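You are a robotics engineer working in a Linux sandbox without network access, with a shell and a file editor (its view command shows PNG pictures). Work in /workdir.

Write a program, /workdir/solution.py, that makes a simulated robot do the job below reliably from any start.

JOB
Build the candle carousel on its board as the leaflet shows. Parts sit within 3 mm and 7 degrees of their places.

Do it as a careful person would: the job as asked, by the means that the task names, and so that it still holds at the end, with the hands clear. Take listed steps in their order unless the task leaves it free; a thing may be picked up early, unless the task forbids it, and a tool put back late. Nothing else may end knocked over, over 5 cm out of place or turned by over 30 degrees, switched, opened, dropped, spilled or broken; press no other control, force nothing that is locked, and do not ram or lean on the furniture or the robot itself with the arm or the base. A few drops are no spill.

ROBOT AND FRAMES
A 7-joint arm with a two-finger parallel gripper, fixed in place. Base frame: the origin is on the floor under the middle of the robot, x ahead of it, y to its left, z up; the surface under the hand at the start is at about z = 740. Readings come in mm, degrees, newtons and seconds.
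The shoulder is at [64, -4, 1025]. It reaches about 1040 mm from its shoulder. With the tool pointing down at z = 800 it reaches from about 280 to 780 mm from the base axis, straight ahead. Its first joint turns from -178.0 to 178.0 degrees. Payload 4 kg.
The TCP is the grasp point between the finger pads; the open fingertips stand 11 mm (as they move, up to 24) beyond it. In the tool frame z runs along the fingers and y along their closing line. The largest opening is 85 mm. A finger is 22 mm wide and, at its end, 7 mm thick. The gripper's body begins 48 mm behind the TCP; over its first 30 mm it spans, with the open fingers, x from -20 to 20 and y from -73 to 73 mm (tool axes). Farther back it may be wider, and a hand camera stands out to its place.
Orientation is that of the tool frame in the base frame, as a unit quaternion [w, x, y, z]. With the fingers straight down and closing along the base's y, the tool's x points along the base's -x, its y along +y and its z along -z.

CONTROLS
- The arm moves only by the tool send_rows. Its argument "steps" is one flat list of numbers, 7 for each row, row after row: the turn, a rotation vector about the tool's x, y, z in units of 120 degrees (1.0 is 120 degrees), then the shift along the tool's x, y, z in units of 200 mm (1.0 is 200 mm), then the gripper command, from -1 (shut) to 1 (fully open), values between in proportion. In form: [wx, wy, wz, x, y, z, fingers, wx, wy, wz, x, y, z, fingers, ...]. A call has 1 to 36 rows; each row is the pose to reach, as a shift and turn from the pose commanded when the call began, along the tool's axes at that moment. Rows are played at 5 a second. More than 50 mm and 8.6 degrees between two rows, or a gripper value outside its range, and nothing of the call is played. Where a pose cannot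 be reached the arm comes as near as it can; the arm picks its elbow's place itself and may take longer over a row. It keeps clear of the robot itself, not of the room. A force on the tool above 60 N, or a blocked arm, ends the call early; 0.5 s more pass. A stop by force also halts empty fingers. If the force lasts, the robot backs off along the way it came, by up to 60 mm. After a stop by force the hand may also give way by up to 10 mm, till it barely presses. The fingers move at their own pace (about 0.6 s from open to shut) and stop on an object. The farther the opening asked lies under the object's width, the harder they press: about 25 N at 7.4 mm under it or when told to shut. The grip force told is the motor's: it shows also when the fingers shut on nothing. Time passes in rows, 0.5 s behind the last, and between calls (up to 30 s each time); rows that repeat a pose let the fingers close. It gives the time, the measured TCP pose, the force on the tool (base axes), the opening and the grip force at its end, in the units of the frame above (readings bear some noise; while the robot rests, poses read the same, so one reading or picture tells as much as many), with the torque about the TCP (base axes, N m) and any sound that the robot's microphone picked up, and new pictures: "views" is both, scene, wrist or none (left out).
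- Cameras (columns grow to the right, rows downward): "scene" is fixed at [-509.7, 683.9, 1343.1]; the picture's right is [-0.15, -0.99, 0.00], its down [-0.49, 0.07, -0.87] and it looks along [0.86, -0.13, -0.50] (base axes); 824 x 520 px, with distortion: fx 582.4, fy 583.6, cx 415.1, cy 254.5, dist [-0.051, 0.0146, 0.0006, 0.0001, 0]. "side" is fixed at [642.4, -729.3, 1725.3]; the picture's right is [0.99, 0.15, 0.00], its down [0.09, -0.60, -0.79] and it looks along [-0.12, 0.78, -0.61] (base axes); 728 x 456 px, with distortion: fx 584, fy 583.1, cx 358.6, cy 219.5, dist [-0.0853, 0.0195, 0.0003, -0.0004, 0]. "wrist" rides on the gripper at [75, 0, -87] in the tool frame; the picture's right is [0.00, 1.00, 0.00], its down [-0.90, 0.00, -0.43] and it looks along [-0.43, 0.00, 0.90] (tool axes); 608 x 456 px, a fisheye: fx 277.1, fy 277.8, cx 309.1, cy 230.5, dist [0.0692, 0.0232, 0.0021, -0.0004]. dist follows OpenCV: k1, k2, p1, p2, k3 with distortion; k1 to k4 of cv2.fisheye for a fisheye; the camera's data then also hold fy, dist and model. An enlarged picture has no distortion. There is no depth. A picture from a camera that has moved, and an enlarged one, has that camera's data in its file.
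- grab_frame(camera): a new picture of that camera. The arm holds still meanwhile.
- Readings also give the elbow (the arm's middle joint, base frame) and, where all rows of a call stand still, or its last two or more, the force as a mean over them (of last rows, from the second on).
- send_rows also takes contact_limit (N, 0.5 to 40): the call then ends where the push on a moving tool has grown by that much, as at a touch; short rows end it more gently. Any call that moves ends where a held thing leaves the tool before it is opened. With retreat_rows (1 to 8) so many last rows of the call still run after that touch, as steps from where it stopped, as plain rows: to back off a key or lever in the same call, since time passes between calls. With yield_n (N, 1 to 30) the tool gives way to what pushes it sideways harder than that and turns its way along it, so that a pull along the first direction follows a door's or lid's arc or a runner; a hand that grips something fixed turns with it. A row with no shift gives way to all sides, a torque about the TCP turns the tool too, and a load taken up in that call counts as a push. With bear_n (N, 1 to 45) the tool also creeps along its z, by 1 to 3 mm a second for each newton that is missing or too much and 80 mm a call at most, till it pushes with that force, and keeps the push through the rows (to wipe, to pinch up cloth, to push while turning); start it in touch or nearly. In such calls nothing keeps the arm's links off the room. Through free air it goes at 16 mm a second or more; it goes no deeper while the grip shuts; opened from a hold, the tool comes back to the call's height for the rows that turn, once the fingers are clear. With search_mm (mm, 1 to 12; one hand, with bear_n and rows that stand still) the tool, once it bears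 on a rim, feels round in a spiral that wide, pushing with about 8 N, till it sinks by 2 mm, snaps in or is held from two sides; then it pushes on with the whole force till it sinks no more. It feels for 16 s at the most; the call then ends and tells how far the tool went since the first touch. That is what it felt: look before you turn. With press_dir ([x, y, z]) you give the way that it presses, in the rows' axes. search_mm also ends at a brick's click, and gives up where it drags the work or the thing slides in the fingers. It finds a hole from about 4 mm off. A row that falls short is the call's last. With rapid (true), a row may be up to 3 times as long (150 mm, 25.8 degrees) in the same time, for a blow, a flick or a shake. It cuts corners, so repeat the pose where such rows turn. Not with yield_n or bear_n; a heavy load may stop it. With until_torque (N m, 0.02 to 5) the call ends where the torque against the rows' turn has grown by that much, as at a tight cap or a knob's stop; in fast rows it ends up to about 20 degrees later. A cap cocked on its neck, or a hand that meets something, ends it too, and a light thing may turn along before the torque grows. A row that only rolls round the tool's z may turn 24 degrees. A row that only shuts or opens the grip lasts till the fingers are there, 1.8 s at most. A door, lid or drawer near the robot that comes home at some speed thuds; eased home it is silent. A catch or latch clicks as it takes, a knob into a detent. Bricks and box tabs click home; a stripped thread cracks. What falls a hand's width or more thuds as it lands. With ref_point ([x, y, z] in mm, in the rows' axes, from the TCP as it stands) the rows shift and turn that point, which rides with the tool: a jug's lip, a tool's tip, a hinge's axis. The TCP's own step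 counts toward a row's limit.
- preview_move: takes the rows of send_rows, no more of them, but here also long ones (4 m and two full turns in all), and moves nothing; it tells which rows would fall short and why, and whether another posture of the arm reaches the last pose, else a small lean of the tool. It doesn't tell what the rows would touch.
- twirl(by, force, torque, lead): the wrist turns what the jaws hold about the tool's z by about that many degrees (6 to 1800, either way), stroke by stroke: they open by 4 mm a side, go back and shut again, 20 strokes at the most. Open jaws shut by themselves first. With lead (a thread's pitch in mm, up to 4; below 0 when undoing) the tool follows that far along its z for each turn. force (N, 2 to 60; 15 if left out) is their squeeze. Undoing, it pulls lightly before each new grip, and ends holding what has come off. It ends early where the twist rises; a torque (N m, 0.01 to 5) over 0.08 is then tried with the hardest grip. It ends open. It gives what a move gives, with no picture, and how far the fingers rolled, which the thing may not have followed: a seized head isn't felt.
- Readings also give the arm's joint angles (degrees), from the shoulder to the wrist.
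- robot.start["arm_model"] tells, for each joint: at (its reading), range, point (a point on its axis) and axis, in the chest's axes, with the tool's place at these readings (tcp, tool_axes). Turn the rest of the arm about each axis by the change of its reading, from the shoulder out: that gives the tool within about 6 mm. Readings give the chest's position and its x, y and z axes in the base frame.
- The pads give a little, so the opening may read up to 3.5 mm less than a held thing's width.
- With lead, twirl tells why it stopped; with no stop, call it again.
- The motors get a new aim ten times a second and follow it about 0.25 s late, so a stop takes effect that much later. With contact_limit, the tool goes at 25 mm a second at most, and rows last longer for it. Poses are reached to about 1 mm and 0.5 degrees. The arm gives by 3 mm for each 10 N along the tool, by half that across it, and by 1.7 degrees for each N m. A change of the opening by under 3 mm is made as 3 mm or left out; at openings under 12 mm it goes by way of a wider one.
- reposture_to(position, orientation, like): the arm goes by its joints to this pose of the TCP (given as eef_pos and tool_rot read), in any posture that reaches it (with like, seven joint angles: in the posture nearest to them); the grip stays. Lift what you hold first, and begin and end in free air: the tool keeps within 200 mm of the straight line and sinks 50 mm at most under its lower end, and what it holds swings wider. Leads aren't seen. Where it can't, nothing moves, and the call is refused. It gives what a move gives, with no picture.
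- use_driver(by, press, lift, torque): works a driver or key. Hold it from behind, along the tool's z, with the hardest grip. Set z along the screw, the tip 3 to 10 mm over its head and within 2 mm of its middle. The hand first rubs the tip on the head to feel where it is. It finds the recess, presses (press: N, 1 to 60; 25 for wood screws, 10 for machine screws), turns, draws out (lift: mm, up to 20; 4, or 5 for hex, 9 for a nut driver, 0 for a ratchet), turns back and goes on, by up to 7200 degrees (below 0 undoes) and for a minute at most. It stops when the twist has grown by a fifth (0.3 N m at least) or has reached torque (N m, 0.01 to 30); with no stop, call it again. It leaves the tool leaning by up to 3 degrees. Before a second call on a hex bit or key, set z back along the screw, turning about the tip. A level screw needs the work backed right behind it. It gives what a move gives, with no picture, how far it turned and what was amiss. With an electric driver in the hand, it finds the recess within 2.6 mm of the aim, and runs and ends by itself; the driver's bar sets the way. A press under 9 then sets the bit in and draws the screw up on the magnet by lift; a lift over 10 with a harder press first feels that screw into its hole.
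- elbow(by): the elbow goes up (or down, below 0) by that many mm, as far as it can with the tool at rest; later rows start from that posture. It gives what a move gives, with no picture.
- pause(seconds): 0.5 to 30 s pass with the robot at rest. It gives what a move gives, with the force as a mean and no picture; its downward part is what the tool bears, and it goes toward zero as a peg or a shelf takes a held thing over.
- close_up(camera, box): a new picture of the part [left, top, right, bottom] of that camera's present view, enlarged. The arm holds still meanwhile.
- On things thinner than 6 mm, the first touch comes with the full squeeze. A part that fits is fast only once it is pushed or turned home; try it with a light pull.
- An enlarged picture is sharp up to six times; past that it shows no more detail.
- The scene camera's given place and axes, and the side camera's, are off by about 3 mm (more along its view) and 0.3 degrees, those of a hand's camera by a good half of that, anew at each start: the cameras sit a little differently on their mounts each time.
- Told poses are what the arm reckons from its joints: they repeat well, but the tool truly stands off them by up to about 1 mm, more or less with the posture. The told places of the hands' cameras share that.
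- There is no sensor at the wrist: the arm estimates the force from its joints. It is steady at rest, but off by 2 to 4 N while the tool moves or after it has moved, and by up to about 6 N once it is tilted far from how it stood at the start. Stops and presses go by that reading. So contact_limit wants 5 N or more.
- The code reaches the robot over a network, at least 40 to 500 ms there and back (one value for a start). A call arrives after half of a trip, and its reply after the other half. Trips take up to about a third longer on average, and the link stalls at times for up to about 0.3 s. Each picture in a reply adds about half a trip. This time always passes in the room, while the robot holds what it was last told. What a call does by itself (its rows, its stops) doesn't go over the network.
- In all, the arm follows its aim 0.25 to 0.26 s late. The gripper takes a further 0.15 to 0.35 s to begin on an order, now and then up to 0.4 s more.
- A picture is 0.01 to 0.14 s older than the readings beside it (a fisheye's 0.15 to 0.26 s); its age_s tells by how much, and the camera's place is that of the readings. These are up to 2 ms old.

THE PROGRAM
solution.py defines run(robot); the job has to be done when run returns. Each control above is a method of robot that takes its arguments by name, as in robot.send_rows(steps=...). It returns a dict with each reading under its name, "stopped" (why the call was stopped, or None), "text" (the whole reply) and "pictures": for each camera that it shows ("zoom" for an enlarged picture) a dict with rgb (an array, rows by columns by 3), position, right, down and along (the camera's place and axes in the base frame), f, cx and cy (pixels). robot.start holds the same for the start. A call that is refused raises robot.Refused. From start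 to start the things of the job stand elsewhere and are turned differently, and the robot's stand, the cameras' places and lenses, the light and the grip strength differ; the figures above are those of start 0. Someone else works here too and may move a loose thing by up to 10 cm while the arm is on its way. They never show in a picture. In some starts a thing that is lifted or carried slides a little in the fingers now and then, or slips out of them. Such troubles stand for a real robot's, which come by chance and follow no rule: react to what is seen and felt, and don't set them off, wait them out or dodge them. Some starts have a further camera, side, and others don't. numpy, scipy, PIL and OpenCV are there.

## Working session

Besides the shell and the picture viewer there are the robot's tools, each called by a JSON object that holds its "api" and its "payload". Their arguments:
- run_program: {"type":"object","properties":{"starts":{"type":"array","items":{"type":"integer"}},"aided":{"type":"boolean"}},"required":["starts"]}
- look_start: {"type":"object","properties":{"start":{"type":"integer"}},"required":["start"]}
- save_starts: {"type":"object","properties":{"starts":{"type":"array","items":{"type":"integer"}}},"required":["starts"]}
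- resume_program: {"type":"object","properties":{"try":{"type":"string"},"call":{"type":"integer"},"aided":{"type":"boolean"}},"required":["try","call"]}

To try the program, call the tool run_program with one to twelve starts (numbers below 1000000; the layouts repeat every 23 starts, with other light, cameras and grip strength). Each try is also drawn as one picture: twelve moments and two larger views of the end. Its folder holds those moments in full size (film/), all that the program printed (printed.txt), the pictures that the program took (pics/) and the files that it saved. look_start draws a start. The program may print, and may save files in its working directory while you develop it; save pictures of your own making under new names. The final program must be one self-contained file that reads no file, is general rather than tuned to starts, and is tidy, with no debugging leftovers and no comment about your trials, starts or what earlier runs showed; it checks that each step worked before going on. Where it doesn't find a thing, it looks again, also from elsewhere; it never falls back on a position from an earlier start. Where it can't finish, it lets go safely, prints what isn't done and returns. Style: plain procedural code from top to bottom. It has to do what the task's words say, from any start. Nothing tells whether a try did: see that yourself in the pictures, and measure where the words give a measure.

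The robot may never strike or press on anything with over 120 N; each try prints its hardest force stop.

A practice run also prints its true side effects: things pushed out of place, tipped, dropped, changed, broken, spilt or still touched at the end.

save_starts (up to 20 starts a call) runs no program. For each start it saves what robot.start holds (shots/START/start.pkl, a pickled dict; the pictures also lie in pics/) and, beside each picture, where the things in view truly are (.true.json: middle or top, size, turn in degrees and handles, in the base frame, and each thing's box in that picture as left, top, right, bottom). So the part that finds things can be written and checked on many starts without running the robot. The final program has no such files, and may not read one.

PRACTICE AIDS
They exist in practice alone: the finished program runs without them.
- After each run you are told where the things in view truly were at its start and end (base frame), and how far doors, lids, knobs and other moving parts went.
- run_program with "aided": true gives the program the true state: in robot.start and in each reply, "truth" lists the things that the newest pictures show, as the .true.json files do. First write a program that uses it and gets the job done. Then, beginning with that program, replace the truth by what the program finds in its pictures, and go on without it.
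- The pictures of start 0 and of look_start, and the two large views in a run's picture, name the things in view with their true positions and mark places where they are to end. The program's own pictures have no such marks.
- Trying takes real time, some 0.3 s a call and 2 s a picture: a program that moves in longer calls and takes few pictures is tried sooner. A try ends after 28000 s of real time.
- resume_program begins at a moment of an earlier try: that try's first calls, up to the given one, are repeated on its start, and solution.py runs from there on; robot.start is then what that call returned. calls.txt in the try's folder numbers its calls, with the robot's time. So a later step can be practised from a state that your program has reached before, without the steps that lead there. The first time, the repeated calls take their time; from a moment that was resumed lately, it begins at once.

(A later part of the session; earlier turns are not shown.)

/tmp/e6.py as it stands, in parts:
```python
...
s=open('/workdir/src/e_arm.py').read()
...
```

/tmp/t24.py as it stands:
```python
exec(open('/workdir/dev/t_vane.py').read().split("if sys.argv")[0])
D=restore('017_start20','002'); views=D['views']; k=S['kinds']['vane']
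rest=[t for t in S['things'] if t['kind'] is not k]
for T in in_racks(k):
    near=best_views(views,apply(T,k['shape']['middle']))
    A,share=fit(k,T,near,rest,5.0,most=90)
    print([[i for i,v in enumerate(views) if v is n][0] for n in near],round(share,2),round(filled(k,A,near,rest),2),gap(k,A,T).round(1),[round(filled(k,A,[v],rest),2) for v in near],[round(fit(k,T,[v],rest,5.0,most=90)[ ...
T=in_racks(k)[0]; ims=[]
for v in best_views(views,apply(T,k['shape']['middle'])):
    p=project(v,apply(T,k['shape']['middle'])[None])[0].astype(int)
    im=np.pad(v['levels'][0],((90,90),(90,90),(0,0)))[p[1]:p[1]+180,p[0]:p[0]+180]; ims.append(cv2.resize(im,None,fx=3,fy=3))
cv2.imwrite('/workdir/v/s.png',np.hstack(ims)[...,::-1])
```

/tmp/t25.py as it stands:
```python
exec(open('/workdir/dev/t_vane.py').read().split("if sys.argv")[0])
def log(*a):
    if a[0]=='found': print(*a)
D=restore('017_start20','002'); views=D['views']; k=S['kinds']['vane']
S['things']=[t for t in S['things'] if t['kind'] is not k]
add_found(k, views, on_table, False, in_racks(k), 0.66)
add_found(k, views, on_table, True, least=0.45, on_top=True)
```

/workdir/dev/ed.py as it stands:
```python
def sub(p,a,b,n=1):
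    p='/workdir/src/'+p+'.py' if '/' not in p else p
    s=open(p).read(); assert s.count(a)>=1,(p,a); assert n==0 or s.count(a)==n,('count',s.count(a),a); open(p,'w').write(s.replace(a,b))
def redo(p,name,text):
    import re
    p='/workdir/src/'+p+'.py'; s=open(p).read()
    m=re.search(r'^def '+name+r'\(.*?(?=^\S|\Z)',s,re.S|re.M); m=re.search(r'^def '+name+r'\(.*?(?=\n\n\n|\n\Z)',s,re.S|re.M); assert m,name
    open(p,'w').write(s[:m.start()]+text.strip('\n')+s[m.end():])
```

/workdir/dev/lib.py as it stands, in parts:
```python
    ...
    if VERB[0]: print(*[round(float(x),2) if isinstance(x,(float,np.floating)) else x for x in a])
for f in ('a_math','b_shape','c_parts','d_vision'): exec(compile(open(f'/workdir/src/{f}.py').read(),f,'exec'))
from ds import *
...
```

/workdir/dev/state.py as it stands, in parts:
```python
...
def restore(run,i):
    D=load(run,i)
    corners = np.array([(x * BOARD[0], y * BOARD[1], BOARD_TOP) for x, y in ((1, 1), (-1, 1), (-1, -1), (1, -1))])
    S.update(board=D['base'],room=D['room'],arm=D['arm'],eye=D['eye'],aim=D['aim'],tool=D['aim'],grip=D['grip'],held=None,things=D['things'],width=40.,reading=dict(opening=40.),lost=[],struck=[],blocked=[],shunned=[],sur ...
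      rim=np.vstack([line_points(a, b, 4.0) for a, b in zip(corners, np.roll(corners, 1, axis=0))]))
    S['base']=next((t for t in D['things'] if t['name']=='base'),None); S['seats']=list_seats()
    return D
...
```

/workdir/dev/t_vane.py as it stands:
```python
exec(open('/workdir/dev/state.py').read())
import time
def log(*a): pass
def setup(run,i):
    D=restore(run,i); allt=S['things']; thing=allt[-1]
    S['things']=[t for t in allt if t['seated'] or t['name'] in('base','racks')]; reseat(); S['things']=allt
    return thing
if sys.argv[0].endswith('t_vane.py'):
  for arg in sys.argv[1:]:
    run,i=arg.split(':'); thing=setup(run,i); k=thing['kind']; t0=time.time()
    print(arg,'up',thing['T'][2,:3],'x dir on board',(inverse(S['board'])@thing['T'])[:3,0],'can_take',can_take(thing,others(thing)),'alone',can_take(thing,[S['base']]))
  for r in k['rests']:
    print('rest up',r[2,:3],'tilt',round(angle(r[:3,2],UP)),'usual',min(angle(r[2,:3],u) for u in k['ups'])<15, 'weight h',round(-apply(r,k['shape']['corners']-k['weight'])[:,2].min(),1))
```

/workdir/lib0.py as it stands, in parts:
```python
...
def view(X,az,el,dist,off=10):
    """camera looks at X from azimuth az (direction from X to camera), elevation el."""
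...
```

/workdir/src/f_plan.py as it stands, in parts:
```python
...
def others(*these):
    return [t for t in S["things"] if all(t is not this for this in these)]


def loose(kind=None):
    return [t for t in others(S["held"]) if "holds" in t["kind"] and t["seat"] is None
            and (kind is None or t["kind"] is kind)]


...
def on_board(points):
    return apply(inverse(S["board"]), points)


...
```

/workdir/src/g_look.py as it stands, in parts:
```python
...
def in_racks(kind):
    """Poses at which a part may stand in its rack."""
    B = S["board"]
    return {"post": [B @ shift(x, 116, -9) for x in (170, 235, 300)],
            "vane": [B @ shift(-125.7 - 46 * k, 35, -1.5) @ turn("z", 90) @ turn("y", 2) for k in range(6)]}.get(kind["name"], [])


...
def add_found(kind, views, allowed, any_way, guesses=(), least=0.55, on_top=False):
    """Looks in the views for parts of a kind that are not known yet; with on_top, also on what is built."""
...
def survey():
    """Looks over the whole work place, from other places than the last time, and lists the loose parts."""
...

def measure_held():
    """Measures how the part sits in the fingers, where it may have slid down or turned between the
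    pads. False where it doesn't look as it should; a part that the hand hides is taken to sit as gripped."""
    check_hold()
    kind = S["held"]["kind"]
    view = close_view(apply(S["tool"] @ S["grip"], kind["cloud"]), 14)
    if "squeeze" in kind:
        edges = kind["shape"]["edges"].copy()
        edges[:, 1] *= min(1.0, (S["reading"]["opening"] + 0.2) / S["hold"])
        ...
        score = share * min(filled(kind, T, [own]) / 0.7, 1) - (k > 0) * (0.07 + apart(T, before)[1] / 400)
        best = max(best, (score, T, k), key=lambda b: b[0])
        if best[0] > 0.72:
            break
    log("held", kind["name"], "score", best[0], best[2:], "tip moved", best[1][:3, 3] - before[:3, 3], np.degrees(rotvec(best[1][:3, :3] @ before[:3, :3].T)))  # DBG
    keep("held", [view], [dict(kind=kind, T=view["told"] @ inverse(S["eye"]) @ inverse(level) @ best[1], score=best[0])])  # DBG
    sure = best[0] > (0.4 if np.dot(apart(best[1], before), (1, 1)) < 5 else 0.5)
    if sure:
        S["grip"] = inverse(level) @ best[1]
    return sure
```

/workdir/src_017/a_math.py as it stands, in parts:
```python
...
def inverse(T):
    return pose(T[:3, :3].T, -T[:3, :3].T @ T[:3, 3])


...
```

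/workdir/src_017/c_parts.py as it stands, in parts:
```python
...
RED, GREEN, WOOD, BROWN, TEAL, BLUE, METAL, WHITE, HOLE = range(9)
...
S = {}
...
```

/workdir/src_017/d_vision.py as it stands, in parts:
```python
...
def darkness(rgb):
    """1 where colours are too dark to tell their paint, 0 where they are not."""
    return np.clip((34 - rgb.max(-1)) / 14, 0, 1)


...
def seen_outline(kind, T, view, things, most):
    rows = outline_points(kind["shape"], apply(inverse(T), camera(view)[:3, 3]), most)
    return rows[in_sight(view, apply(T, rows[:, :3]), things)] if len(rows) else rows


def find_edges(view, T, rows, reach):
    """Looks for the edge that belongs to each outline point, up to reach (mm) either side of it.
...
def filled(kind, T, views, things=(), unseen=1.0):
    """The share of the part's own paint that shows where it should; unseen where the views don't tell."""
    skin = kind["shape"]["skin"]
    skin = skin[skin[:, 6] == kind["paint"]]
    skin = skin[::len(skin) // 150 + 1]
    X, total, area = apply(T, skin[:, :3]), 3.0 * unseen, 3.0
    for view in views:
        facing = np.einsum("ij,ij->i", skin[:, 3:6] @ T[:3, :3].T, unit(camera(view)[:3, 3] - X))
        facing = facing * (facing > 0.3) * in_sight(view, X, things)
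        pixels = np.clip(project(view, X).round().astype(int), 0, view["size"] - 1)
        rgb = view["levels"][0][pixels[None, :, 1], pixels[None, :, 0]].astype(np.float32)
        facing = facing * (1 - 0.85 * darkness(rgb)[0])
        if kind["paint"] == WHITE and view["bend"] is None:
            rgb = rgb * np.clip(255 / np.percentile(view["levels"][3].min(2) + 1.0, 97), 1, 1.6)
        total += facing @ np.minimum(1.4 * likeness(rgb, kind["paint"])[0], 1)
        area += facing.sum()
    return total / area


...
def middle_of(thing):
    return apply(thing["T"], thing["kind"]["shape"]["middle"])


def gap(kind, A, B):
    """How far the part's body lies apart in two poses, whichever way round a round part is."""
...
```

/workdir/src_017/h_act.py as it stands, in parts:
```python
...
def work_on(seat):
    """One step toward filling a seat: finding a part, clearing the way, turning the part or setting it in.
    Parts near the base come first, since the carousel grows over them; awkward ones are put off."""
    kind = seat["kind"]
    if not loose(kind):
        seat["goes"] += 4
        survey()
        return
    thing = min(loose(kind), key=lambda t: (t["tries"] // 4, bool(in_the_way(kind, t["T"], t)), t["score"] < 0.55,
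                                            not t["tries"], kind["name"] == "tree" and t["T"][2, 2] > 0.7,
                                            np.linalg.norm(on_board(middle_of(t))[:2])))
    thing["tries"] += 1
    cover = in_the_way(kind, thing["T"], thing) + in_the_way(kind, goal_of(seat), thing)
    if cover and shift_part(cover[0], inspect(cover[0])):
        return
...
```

```bash
cd /workdir; cat > /tmp/e.py <<'E'
exec(open('/workdir/dev/ed.py').read())
sub('d_vision','''        facing = facing * (1 - 0.85 * darkness(rgb)[0])
''','''        glare = np.clip((rgb.min(-1) - 185) / 30, 0, 1) * (rgb.max(-1) > 250) * (kind["paint"] == WOOD)
        facing = facing * (1 - 0.85 * np.maximum(darkness(rgb), glare)[0])
''')
sub('d_vision','''    """The share of the part's own paint that shows where it should; unseen where the views don't tell."""''',
'''    """The share of the part's own paint that shows where it should; unseen where the views don't tell.
    What is too dark or too bright to show its paint counts for little."""''')
E
python /tmp/e.py; python /tmp/t24.py; python /tmp/t25.py
cat > dev/t_survey.py <<'E'
exec(open('/workdir/dev/t_vane.py').read().split("if sys.argv")[0])
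import glob,os
for run in sys.argv[1:]:
    f=sorted(glob.glob(f'/workdir/runs/{run}/keep/*survey*')); t0=time.time()
    D=restore(run,os.path.basename(f[0])[:3]); views=D['views']; old=loose()
    S['things']=others(*old); S['room']=np.zeros((0,3))
    kinds = [k for k in S["kinds"].values() if "holds" in k]
    for kind in kinds: add_found(kind, views, on_table, False, in_racks(kind), 0.66)
    for kind in kinds: add_found(kind, views, on_table, True, least=0.45, on_top=True)
    new=loose(); same=lambda a,b:a['kind']['name']==b['kind']['name'] and np.linalg.norm(middle_of(a)-middle_of(b))<12
    d=lambda t:(t['kind']['name'],on_board(middle_of(t)).round().tolist(),round(float(t['score']),2))
    print(run,len(old),len(new),'gone',[d(a) for a in old if not any(same(a,b) for b in new)],'new',[d(a) for a in new if not any(same(a,b) for b in old)],'weak',[d(a) for a in new if a['score']<0.7],round(time.time()-t0),flush=True)
E
(python dev/t_survey.py $(cd runs; ls -d 017_*) > /tmp/a.txt 2>&1 &  python dev/t_survey.py $(cd runs; ls -d 016_*) > /tmp/b.txt 2>&1; wait); cat /tmp/a.txt /tmp/b.txt
```

```text
[6, 7, 3] 0.67 0.71 3.5 [np.float64(0.65), np.float64(0.69), np.float64(0.86)] [np.float64(0.61), np.float64(0.61), np.float64(0.71)]
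[6, 7, 5] 0.86 0.97 2.1 [np.float64(0.95), np.float64(0.99), np.float64(0.97)] [np.float64(0.83), np.float64(0.82), np.float64(0.84)]
[6, 5, 7] 0.81 0.97 2.3 [np.float64(0.95), np.float64(0.96), np.float64(1.0)] [np.float64(0.81), np.float64(0.72), np.float64(0.85)]
[5, 6, 4] 0.95 0.98 3.3 [np.float64(0.97), np.float64(0.99), np.float64(0.97)] [np.float64(0.93), np.float64(0.94), np.float64(0.93)]
[5, 6, 4] 0.85 0.99 2.5 [np.float64(0.99), np.float64(1.0), np.float64(0.99)] [np.float64(0.81), np.float64(0.84), np.float64(0.79)]
[5, 6, 4] 0.95 0.99 3.3 [np.float64(0.99), np.float64(1.0), np.float64(0.97)] [np.float64(0.93), np.float64(0.92), np.float64(0.92)]
found vane False [(array([-262.,   84.,   -0.]), np.float64(1.1)), (array([-354.,   84.,   -0.]), np.float64(1.1)), (array([-170.,   84.,   -1.]), np.float64(1.01)), (array([-216.,   84.,    8.]), np.float64(1.0)), (array([-308.,   84.,   -1.]), np.float64(1.0)), (array([-124.,   84.,   -0.]), np.float64(0.75))]
017_start101 19 19 gone [] new [] weak [] 27
017_start103 19 19 gone [] new [] weak [] 40
017_start105 19 19 gone [] new [] weak [] 34
017_start107 19 19 gone [] new [] weak [] 24
017_start109 19 19 gone [] new [] weak [] 34
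017_start111 19 19 gone [] new [] weak [] 32
017_start20 19 19 gone [('vane', [473.0, 71.0, -26.0], 0.6)] new [('vane', [-124.0, 84.0, -0.0], 0.75)] weak [] 45
017_start21 19 19 gone [] new [] weak [] 37
017_start22 19 19 gone [] new [] weak [] 27
017_start95 19 19 gone [] new [] weak [] 34
017_start97 19 19 gone [] new [] weak [] 36
017_start99 19 19 gone [] new [] weak [] 40
016_start51 19 19 gone [] new [] weak [] 35
016_start53 19 19 gone [] new [] weak [] 22
016_start70 19 19 gone [] new [] weak [] 28
016_start71 19 19 gone [] new [] weak [] 31
016_start73 19 19 gone [] new [] weak [] 41
016_start75 19 19 gone [] new [] weak [] 36
016_start77 19 19 gone [] new [] weak [] 34
016_start79 19 19 gone [] new [] weak [] 33
016_start81 19 19 gone [] new [] weak [] 28
016_start83 19 19 gone [('vane', [420.0, 267.0, 4.0], 0.49)] new [('vane', [-124.0, 83.0, -0.0], 0.84)] weak [] 37
016_start85 19 19 gone [] new [] weak [] 36
016_start87 19 19 gone [] new [] weak [] 32
```

```bash
cd /workdir; diff -rq src src_017; for s in 109 111; do echo == $s; dev/lg2 017_start$s | grep -a -B9 -A6 "TROUBLE no room\|TROUBLE the fingers" | cut -c1-200; done; for s in 22 99; do echo == $s; dev/lg2 017_start$s | grep -a -B7 -A5 "TROUBLE" | cut -c1-200; done
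```

```text
Files src/d_vision.py and src_017/d_vision.py differ
Files src/g_look.py and src_017/g_look.py differ
== 109
plan spindle 3.74 (0.28, 0.04, 3.42) spare 10.0 tilts 1.62 6.56 tcp in part [-19.64 0. 162.5 ]
held spindle score 0.95 (0.0,) tip moved [-0.05 -0.69 0.58] [0.03 -0.23 -0.14] #71
held spindle score 0.95 (0.0,) tip moved [-0.07 0.24 0.48] [0.04 -0.17 0.11] #72
laid spindle -0.2
=== seat tree go 3 t 532.3 cpu 72.7
inspect tree [256.25 -87.26 -6.87] tilt 95.87 score 0.87 0.86 moved 0.43 #73
 stands [142.2 -221.17 -49.05] tilt 95.44
plan tree 6.54 (1.65, 0.43, 4.47) spare 10.0 tilts 5.87 6.45 tcp in part [19.52 0. 54.75]
held tree score 0.74 (3.0,) tip moved [4.21 -0.2 -1.24] [0. 4.21 -0.08] #75
TROUBLE no room to lay the tree down
held tree score 0.84 (0.0,) tip moved [-0.02 -0.07 -0.03] [-0.01 -0.03 0.03] #76
laid tree 2.34
=== seat tree go 4 t 578.2 cpu 76.17
inspect tree [223.33 -46.6 -6.18] tilt 96.11 score 0.89 0.89 moved 7.13 #77
 stands [147.54 -169.12 -48.35] tilt 95.78
plan tree 4.57 (1.22, 0.84, 2.52) spare 10.0 tilts 36.11 59.74 tcp in part [20.42 0. 42.52]
== 111
insert vane (0.0, 0.0) height -0.78 force [-0.5, -0.5, 2.9] side [0.61 -0.35]
built hub share 0.94 moved [1.96 0.7 0.02] [0.04 0.19 0.69] yaw -0.07 at [0.14 0.07 166.55] tilt 0.33 #118
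 stands [-0.92 -0.18 -0.88] tilt 0.38
=== seat vane go 1 t 957.9 cpu 82.58
inspect vane [-262.16 87.42 -6.33] tilt 80.99 score 0.9 0.88 moved 2.04 #120
 stands [-56.11 244.86 -194.85] tilt 80.67
 stands [-81.83 219.15 -194.99] tilt 80.67
 stands [-70.95 259.71 -194.76] tilt 80.67
plan vane 11.47 (1.59, 3.57, 6.31) spare 10.0 tilts 26.44 49.53 tcp in part [16.68 -26.12 6. ]
TROUBLE the fingers missed the vane
=== seat vane go 2 t 992.3 cpu 87.67
inspect vane [-266.59 90.95 -6.47] tilt 80.76 score 0.89 0.9 moved 9.47 #122
 stands [-56.27 253.97 -194.73] tilt 80.43
 stands [-81.99 228.25 -194.87] tilt 80.43
 stands [-71.11 268.82 -194.64] tilt 80.43
plan vane 11.56 (1.59, 3.69, 6.28) spare 10.0 tilts 26.04 49.53 tcp in part [16.68 -26.12 6. ]
--
held vane score 0.96 (0.0,) tip moved [-0.01 0.03 -0.06] [-0.02 -0.18 -0.02] #125
laid vane 0.43
=== seat vane go 3 t 1044.5 cpu 94.85
inspect vane [-202.35 -99.42 -6.47] tilt 80.36 score 0.87 0.88 moved 28.44 #126
 stands [-228.32 44.83 -194.46] tilt 80.61
 stands [-254.05 19.12 -194.6 ] tilt 80.61
 stands [-243.17 59.68 -194.37] tilt 80.61
plan vane 10.36 (1.3, 2.93, 6.13) spare 10.0 tilts 21.38 49.53 tcp in part [11.85 -24.83 6. ]
held vane score 0.96 (0.0,) tip moved [0.26 0.19 -0.8 ] [-3.91 1.22 0.56] #128
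TROUBLE no room to lay the vane down
held vane score 0.96 (0.0,) tip moved [-0. -0.05 -0.2 ] [-0.07 -0.16 0.08] #129
laid vane 0.72
=== seat vane go 4 t 1095.8 cpu 104.26
inspect vane [-210.47 -112.2 -7.04] tilt 80.31 score 0.91 0.93 moved 1.28 #130
 stands [-202.93 26.83 -195.02] tilt 80.28
 stands [-228.66 1.11 -195.16] tilt 80.28
== 22
held beam score 0.96 (0.0,) tip moved [-0.06 0.57 0.42] [-0.85 -0.26 0.15] #81
held beam score 0.37 (0.0,) tip moved [0.03 0.06 -0.14] [-0.19 -0.09 -0.08] #83
held beam score 0.41 (0.0,) tip moved [-0.24 0.1 -0.81] [-0.25 -0.87 -0.15] #84
held beam score 0.35 (0.0,) tip moved [0.09 0.03 -0.05] [-0.15 0.11 0.01] #86
held beam score 0.4 (0.0,) tip moved [0.04 0. -0.02] [-0.17 0.08 0.02] #87
held beam score 0.36 (0.0,) tip moved [0.07 0.03 -0.05] [-0.05 0.04 -0.01] #89
held beam score 0.31 (0.0,) tip moved [-0.32 -0.35 -0.9 ] [0.09 -1.17 0.29] #90
TROUBLE the beam sits badly in the fingers
held beam score 0.93 (0.0,) tip moved [0.16 -0.08 0.68] [-0.34 0.67 0.14] #91
laid beam 0.09
=== seat beam go 3 t 656.6 cpu 61.09
inspect beam [-183.15 -97.23 -11.56] tilt 3.9 score 0.97 0.98 moved 2.04 #92
 stands [-197.91 60.41 -132.23] tilt 3.9
== 99
 stands [-117.65 -62.9 -16.51] tilt 25.58
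 stands [-188.29 7.88 -16.5 ] tilt 25.58
plan tealight 2.29 (1.33, 0.12, 0.84) spare 10.0 tilts 8.24 29.99 tcp in part [-8.52 0. 33.76]
held tealight score 0.9 (0.0,) tip moved [0.07 -0.16 0.11] [0.05 0.23 -0.02] #11
built base share 0.7 moved [-0.39 -0.78 0.25] [0. -0. 0.04] yaw -0.01 at [-0.18 -0.42 0.27] tilt 0.01 #12
held tealight score 0.14 (0.0,) tip moved [-0. 0.03 0.03] [-0.02 0.04 0.01] #13
held tealight score 0.14 (0.0,) tip moved [0. 0.07 0.03] [-0.01 0.04 0. ] #14
TROUBLE the tealight sits badly in the fingers
held tealight score 0.9 (0.0,) tip moved [-0.07 0. -0.02] [-0.02 -0.16 -0. ] #15
laid tealight -0.09
=== seat tealight go 2 t 174.7 cpu 55.33
inspect tealight [-293.78 -126.32 -8.44] tilt 0.39 score 0.91 0.93 moved 0.95 #16
 stands [-296.64 47.87 -11.7 ] tilt 0.4
```

```bash
cd /workdir; cat dev/ends.py; python dev/ends.py 017
```

```text
import sys,glob
from PIL import Image, ImageDraw
fs=sorted(glob.glob(f'/workdir/runs/{sys.argv[1]}_start*/film.png'),key=lambda f:int(f.split('start')[1].split('/')[0]))
W,H=400,300; cols=4; out=Image.new('RGB',(W*cols,H*((len(fs)+cols-1)//cols)))
for k,f in enumerate(fs):
    im=Image.open(f).convert('RGB').crop((693,600,1227,1000)).resize((W,H),Image.LANCZOS); ImageDraw.Draw(im).text((3,3),f.split('/')[-2],fill='white'); out.paste(im,(k%cols*W,k//cols*H))
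out.save('/workdir/v/s.png')
```

View /workdir/v/s.png

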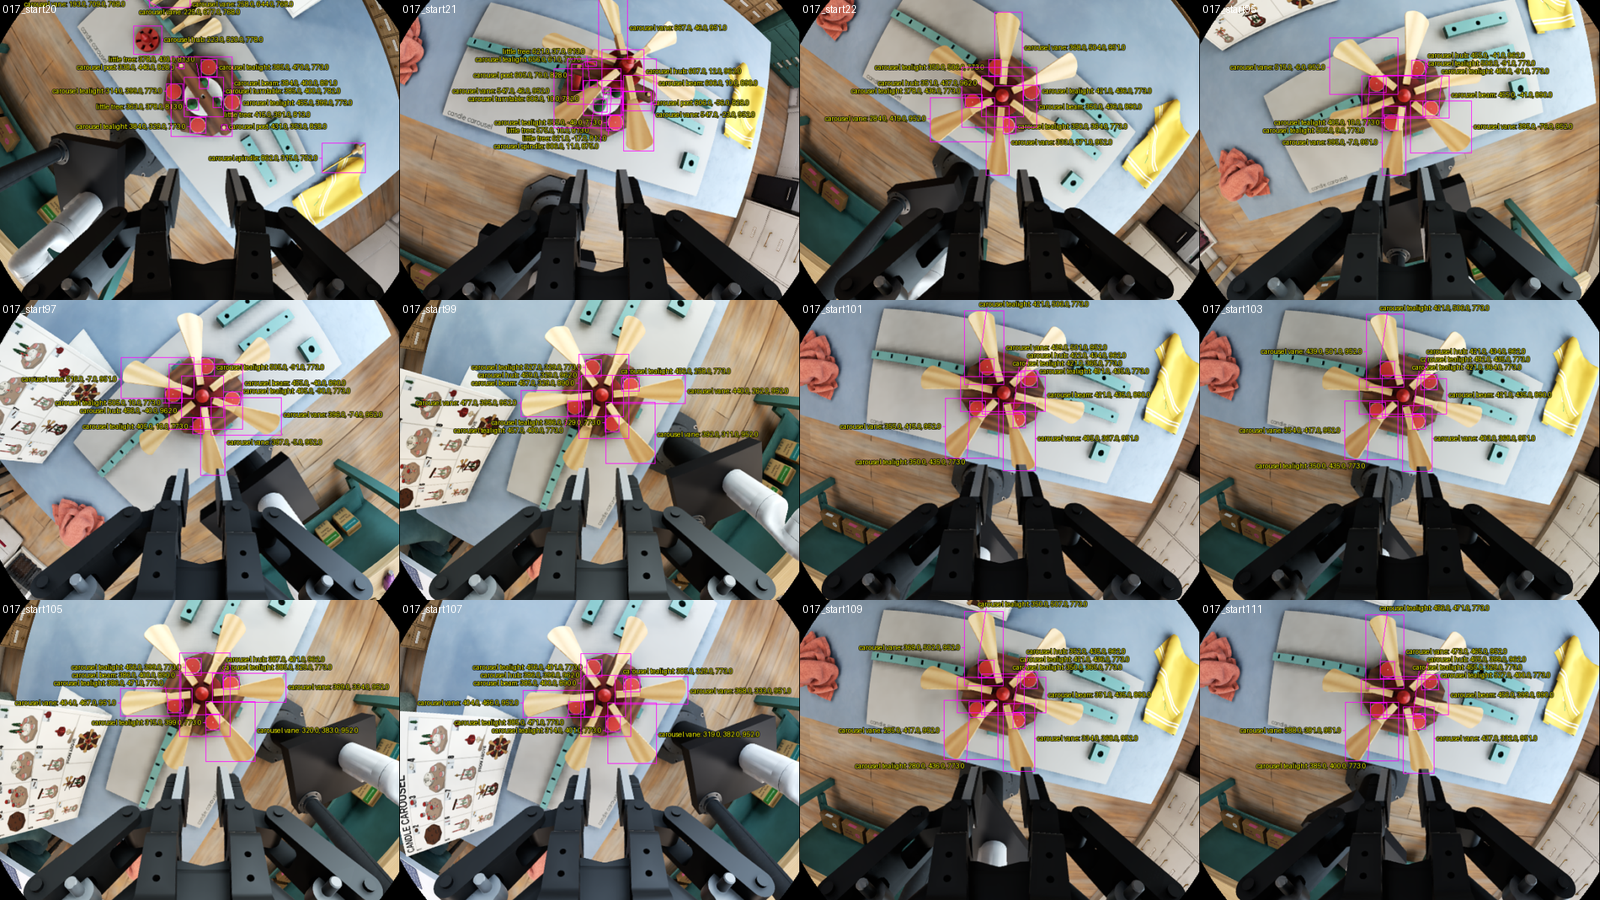

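```bash
cd /workdir; python dev/show.py 017_start22 81 83 84 90 f=0.7 c=4; cp v/s.png /tmp/s1.png; python dev/show.py 017_start99 11 13 14 15 f=0.7 c=4; python -c "
import cv2,numpy as np
a,b=cv2.imread('/tmp/s1.png'),cv2.imread('/workdir/v/s.png'); cv2.imwrite('/workdir/v/s.png',np.vstack([a,b]))"; grep -a -h "^held" runs/017_start*/log.txt | awk '{k=$2; s=$4; n[k]++; if(s<0.5) l[k]++; if(s<0.6) m[k]++} END{for(k in n) print k,n[k],"<.5:",l[k]+0,"<.6:",m[k]+0}'
```

```text
spindle 34 <.5: 0 <.6: 0
vane 152 <.5: 0 <.6: 1
tealight 103 <.5: 3 <.6: 3
beam 33 <.5: 6 <.6: 6
hub 23 <.5: 0 <.6: 0
turntable 27 <.5: 0 <.6: 0
tree 96 <.5: 2 <.6: 3
post 48 <.5: 0 <.6: 0
```

View /workdir/v/s.png

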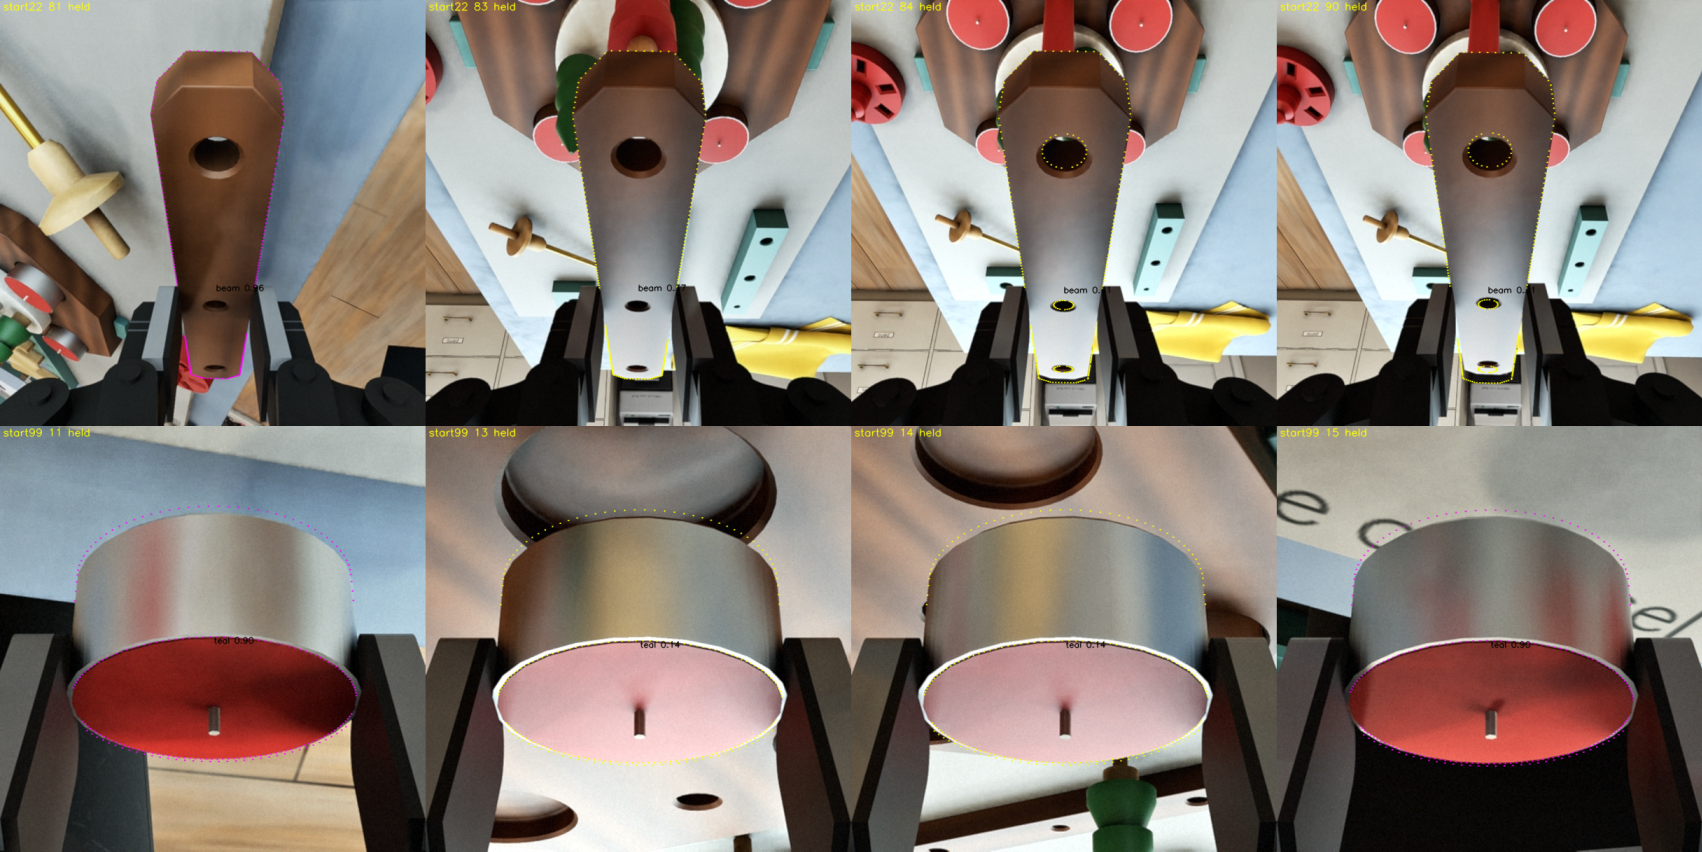

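```bash
cd /workdir; cat > /tmp/t26.py <<'E'
exec(open('/workdir/dev/t_vane.py').read().split("if sys.argv")[0])
import glob,os
out=[]
for r in sorted(glob.glob('/workdir/runs/017_start*'))+sorted(glob.glob('/workdir/runs/016_start*'))[:8]:
    run=r.split('/')[-1]
    for f in sorted(glob.glob(r+'/keep/*held*')):
        i=os.path.basename(f)[:3]; D=restore(run,i); th=D['things'][-1]; kind=th['kind']; view=D['views'][0]
        if 'squeeze' in kind:
            edges = kind["shape"]["edges"].copy(); edges[:, 1] *= min(1.0, (view["opening"] + 0.2) / 37.8)
            kind = dict(kind, shape=dict(kind["shape"], edges=edges))
        own=dict(view,told=S['eye'],tool=np.eye(4)); G=D['grip']
        new=inverse(view['told']@inverse(S['eye']))@th['T']
        rows=seen_outline(kind,G,own,(),160)
        rows=rows[(rows[:,7]==0)&(rows[:,6]!=METAL)]
        if len(rows)<10: continue
        rows[:,6]=METAL
        offset,tr,size=find_edges(own,G,rows,2.5)[2:]
        un=np.mean((np.abs(offset)<np.hypot(1.5*size,0.6))&(tr>0.04))
        out.append((run,i,kind['name'],th['score'],gap(th['kind'],G,new),un))
for o in out:
    if o[3]<0.5: print('LOW',o[0],o[1],o[2],np.round(o[3:],2))
a=np.array([o[3:] for o in out])
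for lo,hi in ((0,.5),(.5,1),(1,2),(2,3),(3,5),(5,99)):
    m=(a[:,0]>.6)&(a[:,1]>=lo)&(a[:,1]<hi); print(lo,hi,m.sum(),np.percentile(a[m,2],[5,25,50,75,95,100]).round(2))
E
python /tmp/t26.py
```

```text
LOW 017_start103 040 tree [0.43 4.68 0.9 ]
LOW 017_start21 046 tree [0.38 6.76 0.77]
LOW 017_start22 083 beam [0.37 0.34 0.84]
LOW 017_start22 084 beam [0.41 2.11 0.88]
LOW 017_start22 086 beam [0.35 0.24 0.78]
LOW 017_start22 087 beam [0.4  0.16 0.82]
LOW 017_start22 089 beam [0.36 0.14 0.76]
LOW 017_start22 090 beam [0.31 2.71 0.82]
LOW 017_start95 006 tealight [0.25 0.11 0.83]
LOW 017_start99 013 tealight [0.14 0.04 0.64]
LOW 017_start99 014 tealight [0.14 0.08 0.76]
LOW 016_start71 072 beam [0.49 1.62 0.91]
LOW 016_start73 017 tealight [0.38 0.15 0.74]
LOW 016_start73 018 tealight [0.28 0.22 0.82]
LOW 016_start73 202 vane [ 0.36 19.33  0.33]
LOW 016_start73 305 vane [0.45 8.27 0.39]
LOW 016_start73 306 vane [ 0.42 10.19  0.24]
LOW 016_start77 192 vane [0.49 1.17 0.76]
LOW 016_start79 079 spindle [0.44 1.64 0.95]
0 0.5 445 [0.87 0.94 0.98 1.   1.   1.  ]
0.5 1 226 [0.74 0.89 0.96 0.99 1.   1.  ]
1 2 157 [0.49 0.71 0.87 0.96 1.   1.  ]
2 3 27 [0.32 0.68 0.81 0.89 0.99 1.  ]
3 5 13 [0.33 0.49 0.62 0.76 0.89 0.93]
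5 99 15 [0.19 0.41 0.61 0.89 0.95 1.  ]
```

```bash
cd /workdir; cat > /tmp/e.py <<'E'
exec(open('/workdir/dev/ed.py').read())
sub('g_look','''def measure_held():''','''def outline_stays(kind, T, view):
    """Whether most of a part's outline lies on edges of any colour, as when a sheen hides its paint."""
    rows = seen_outline(kind, T, view, (), 160)
    rows = rows[(rows[:, 7] == 0) & (rows[:, 6] != METAL)]
    if len(rows) < 10:
        return False
    rows[:, 6] = METAL
    offset, trust, size = find_edges(view, T, rows, 2.5)[2:]
    return np.mean((np.abs(offset) < np.hypot(1.5 * size, 0.6)) & (trust > 0.04)) > 0.6


def measure_held():''')
sub('g_look','''        S["grip"] = inverse(level) @ best[1]
    return sure''','''        S["grip"] = inverse(level) @ best[1]
    return sure or outline_stays(kind, before, own)''')
E
python /tmp/e.py; cat build.py; cat dev/drop.py; cat src/a_math.py | head -40
```

```text
import glob,sys
src=''.join(open(f).read() for f in sorted(glob.glob('/workdir/src/*.py')))
if 'final' in sys.argv: src=''.join(l for l in src.splitlines(True) if not l.rstrip().endswith('# DBG'))
else: src+='\n\n'+open('/workdir/dev/dbg.py').read()
if 'drop' in sys.argv: src+='\n\n'+open('/workdir/dev/drop.py').read()
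open(sys.argv[2] if len(sys.argv)>2 else '/workdir/solution.py','w').write(src); compile(src,'s','exec'); print(len(src.splitlines()),'lines')
import random  # DBG
_play = play  # DBG
DROP = dict(rng=None, left=None, held=None, n=0)  # DBG
def play(poses, **options):  # DBG
    if DROP['rng'] is None: DROP['rng'] = random.Random(int(1000 * S['robot'].start['joint angles'][0] + S['mount'][0, 3] * 1e4) + DROP_SEED)  # DBG
    if S['held'] is not DROP['held']:  # DBG
        DROP['held'] = S['held']  # DBG
        DROP['left'] = DROP['rng'].randint(3, 40) if S['held'] and DROP['n'] < 4 and DROP['rng'].random() < DROP_P.get(S['held']['kind']['name'], 0.3) else None  # DBG
    if S['held'] and DROP['left'] is not None and 'contact_limit' not in options and S['width'] < S['hold']:  # DBG
        if DROP['left'] < len(poses):  # DBG
            k, width = DROP['left'], S['width']; DROP['left'] = None  # DBG
            if k: _play(poses[:k])  # DBG
            T = S['tool'] @ S['grip']; DROP['n'] += 1  # DBG
            log('DROP', S['held']['kind']['name'], on_board(apply(T, S['held']['kind']['shape']['middle'])).round(), 'tilt', angle(T[:3, 2], UP), 't', S['reading']['time'])  # DBG
            S['width'] = min(85, S['hold'] + 8); _play([S['aim']] * 5)  # DBG
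            S['width'] = width; _play([S['aim']] * 5)  # DBG
            return False  # DBG
        DROP['left'] -= len(poses)  # DBG
    return _play(poses, **options)  # DBG
MOST_TROUBLES = 22  # DBG
DROP_SEED = 1  # DBG
DROP_P = dict(tealight=0.06, turntable=0.1, tree=0.06, post=0.1, beam=0.1, spindle=0.1, hub=0.1, vane=0.25)  # DBG
"""Builds the candle carousel: finds each part by fitting its shape to the hand camera's pictures,
plans a clear grip, measures the part in the fingers, sets it in by feel and checks the result."""
import itertools

import cv2
import numpy as np
from scipy import ndimage
from scipy.spatial import ConvexHull, cKDTree
from scipy.spatial.transform import Rotation

cv2.setNumThreads(1)
UP = np.array([0.0, 0.0, 1.0])


# ---------------------------------------------------------------- poses (4 x 4, mm and degrees)

def unit(v):
    v = np.asarray(v, float)
    return v / (np.linalg.norm(v, axis=-1, keepdims=True) + 1e-12)


def pose(R=np.eye(3), p=(0, 0, 0)):
    T = np.eye(4)
    T[:3, :3], T[:3, 3] = R, p
    return T


def shift(x, y, z):
    return pose(p=(x, y, z))


def spin(vector):
    """Rotation matrix of a rotation vector in radians."""
    return cv2.Rodrigues(np.asarray(vector, float).reshape(3, 1))[0]


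def turn(axis, degrees):
    return pose(spin(np.eye(3)["xyz".index(axis)] * np.radians(degrees)))
```

```bash
cd /workdir; cat > /tmp/e.py <<'E'
exec(open('/workdir/dev/ed.py').read())
sub('h_act','''    if not loose(kind):
        seat["goes"] += 4
        survey()''','''    if not loose(kind) or seat["goes"] == 10:
        seat["goes"] += 4 * (not loose(kind))
        survey()''')
sub('h_act','''Parts near the base come first, since the carousel grows over them; awkward ones are put off."""''','''Parts near the base come first, since the carousel grows over them; awkward ones are put off.
    After many goes in vain it looks over the whole work place afresh."""''')
E
python /tmp/e.py; python build.py; cp -r src src_018; python build.py final /tmp/final.py; python -m pyflakes /tmp/final.py 2>&1 | head; df -h /workdir | tail -1; du -sh runs
```

```text
2316 lines
2256 lines
python3.13: No module named pyflakes
/dev/vda        252G   17G   65G  21% /
15G	runs
```

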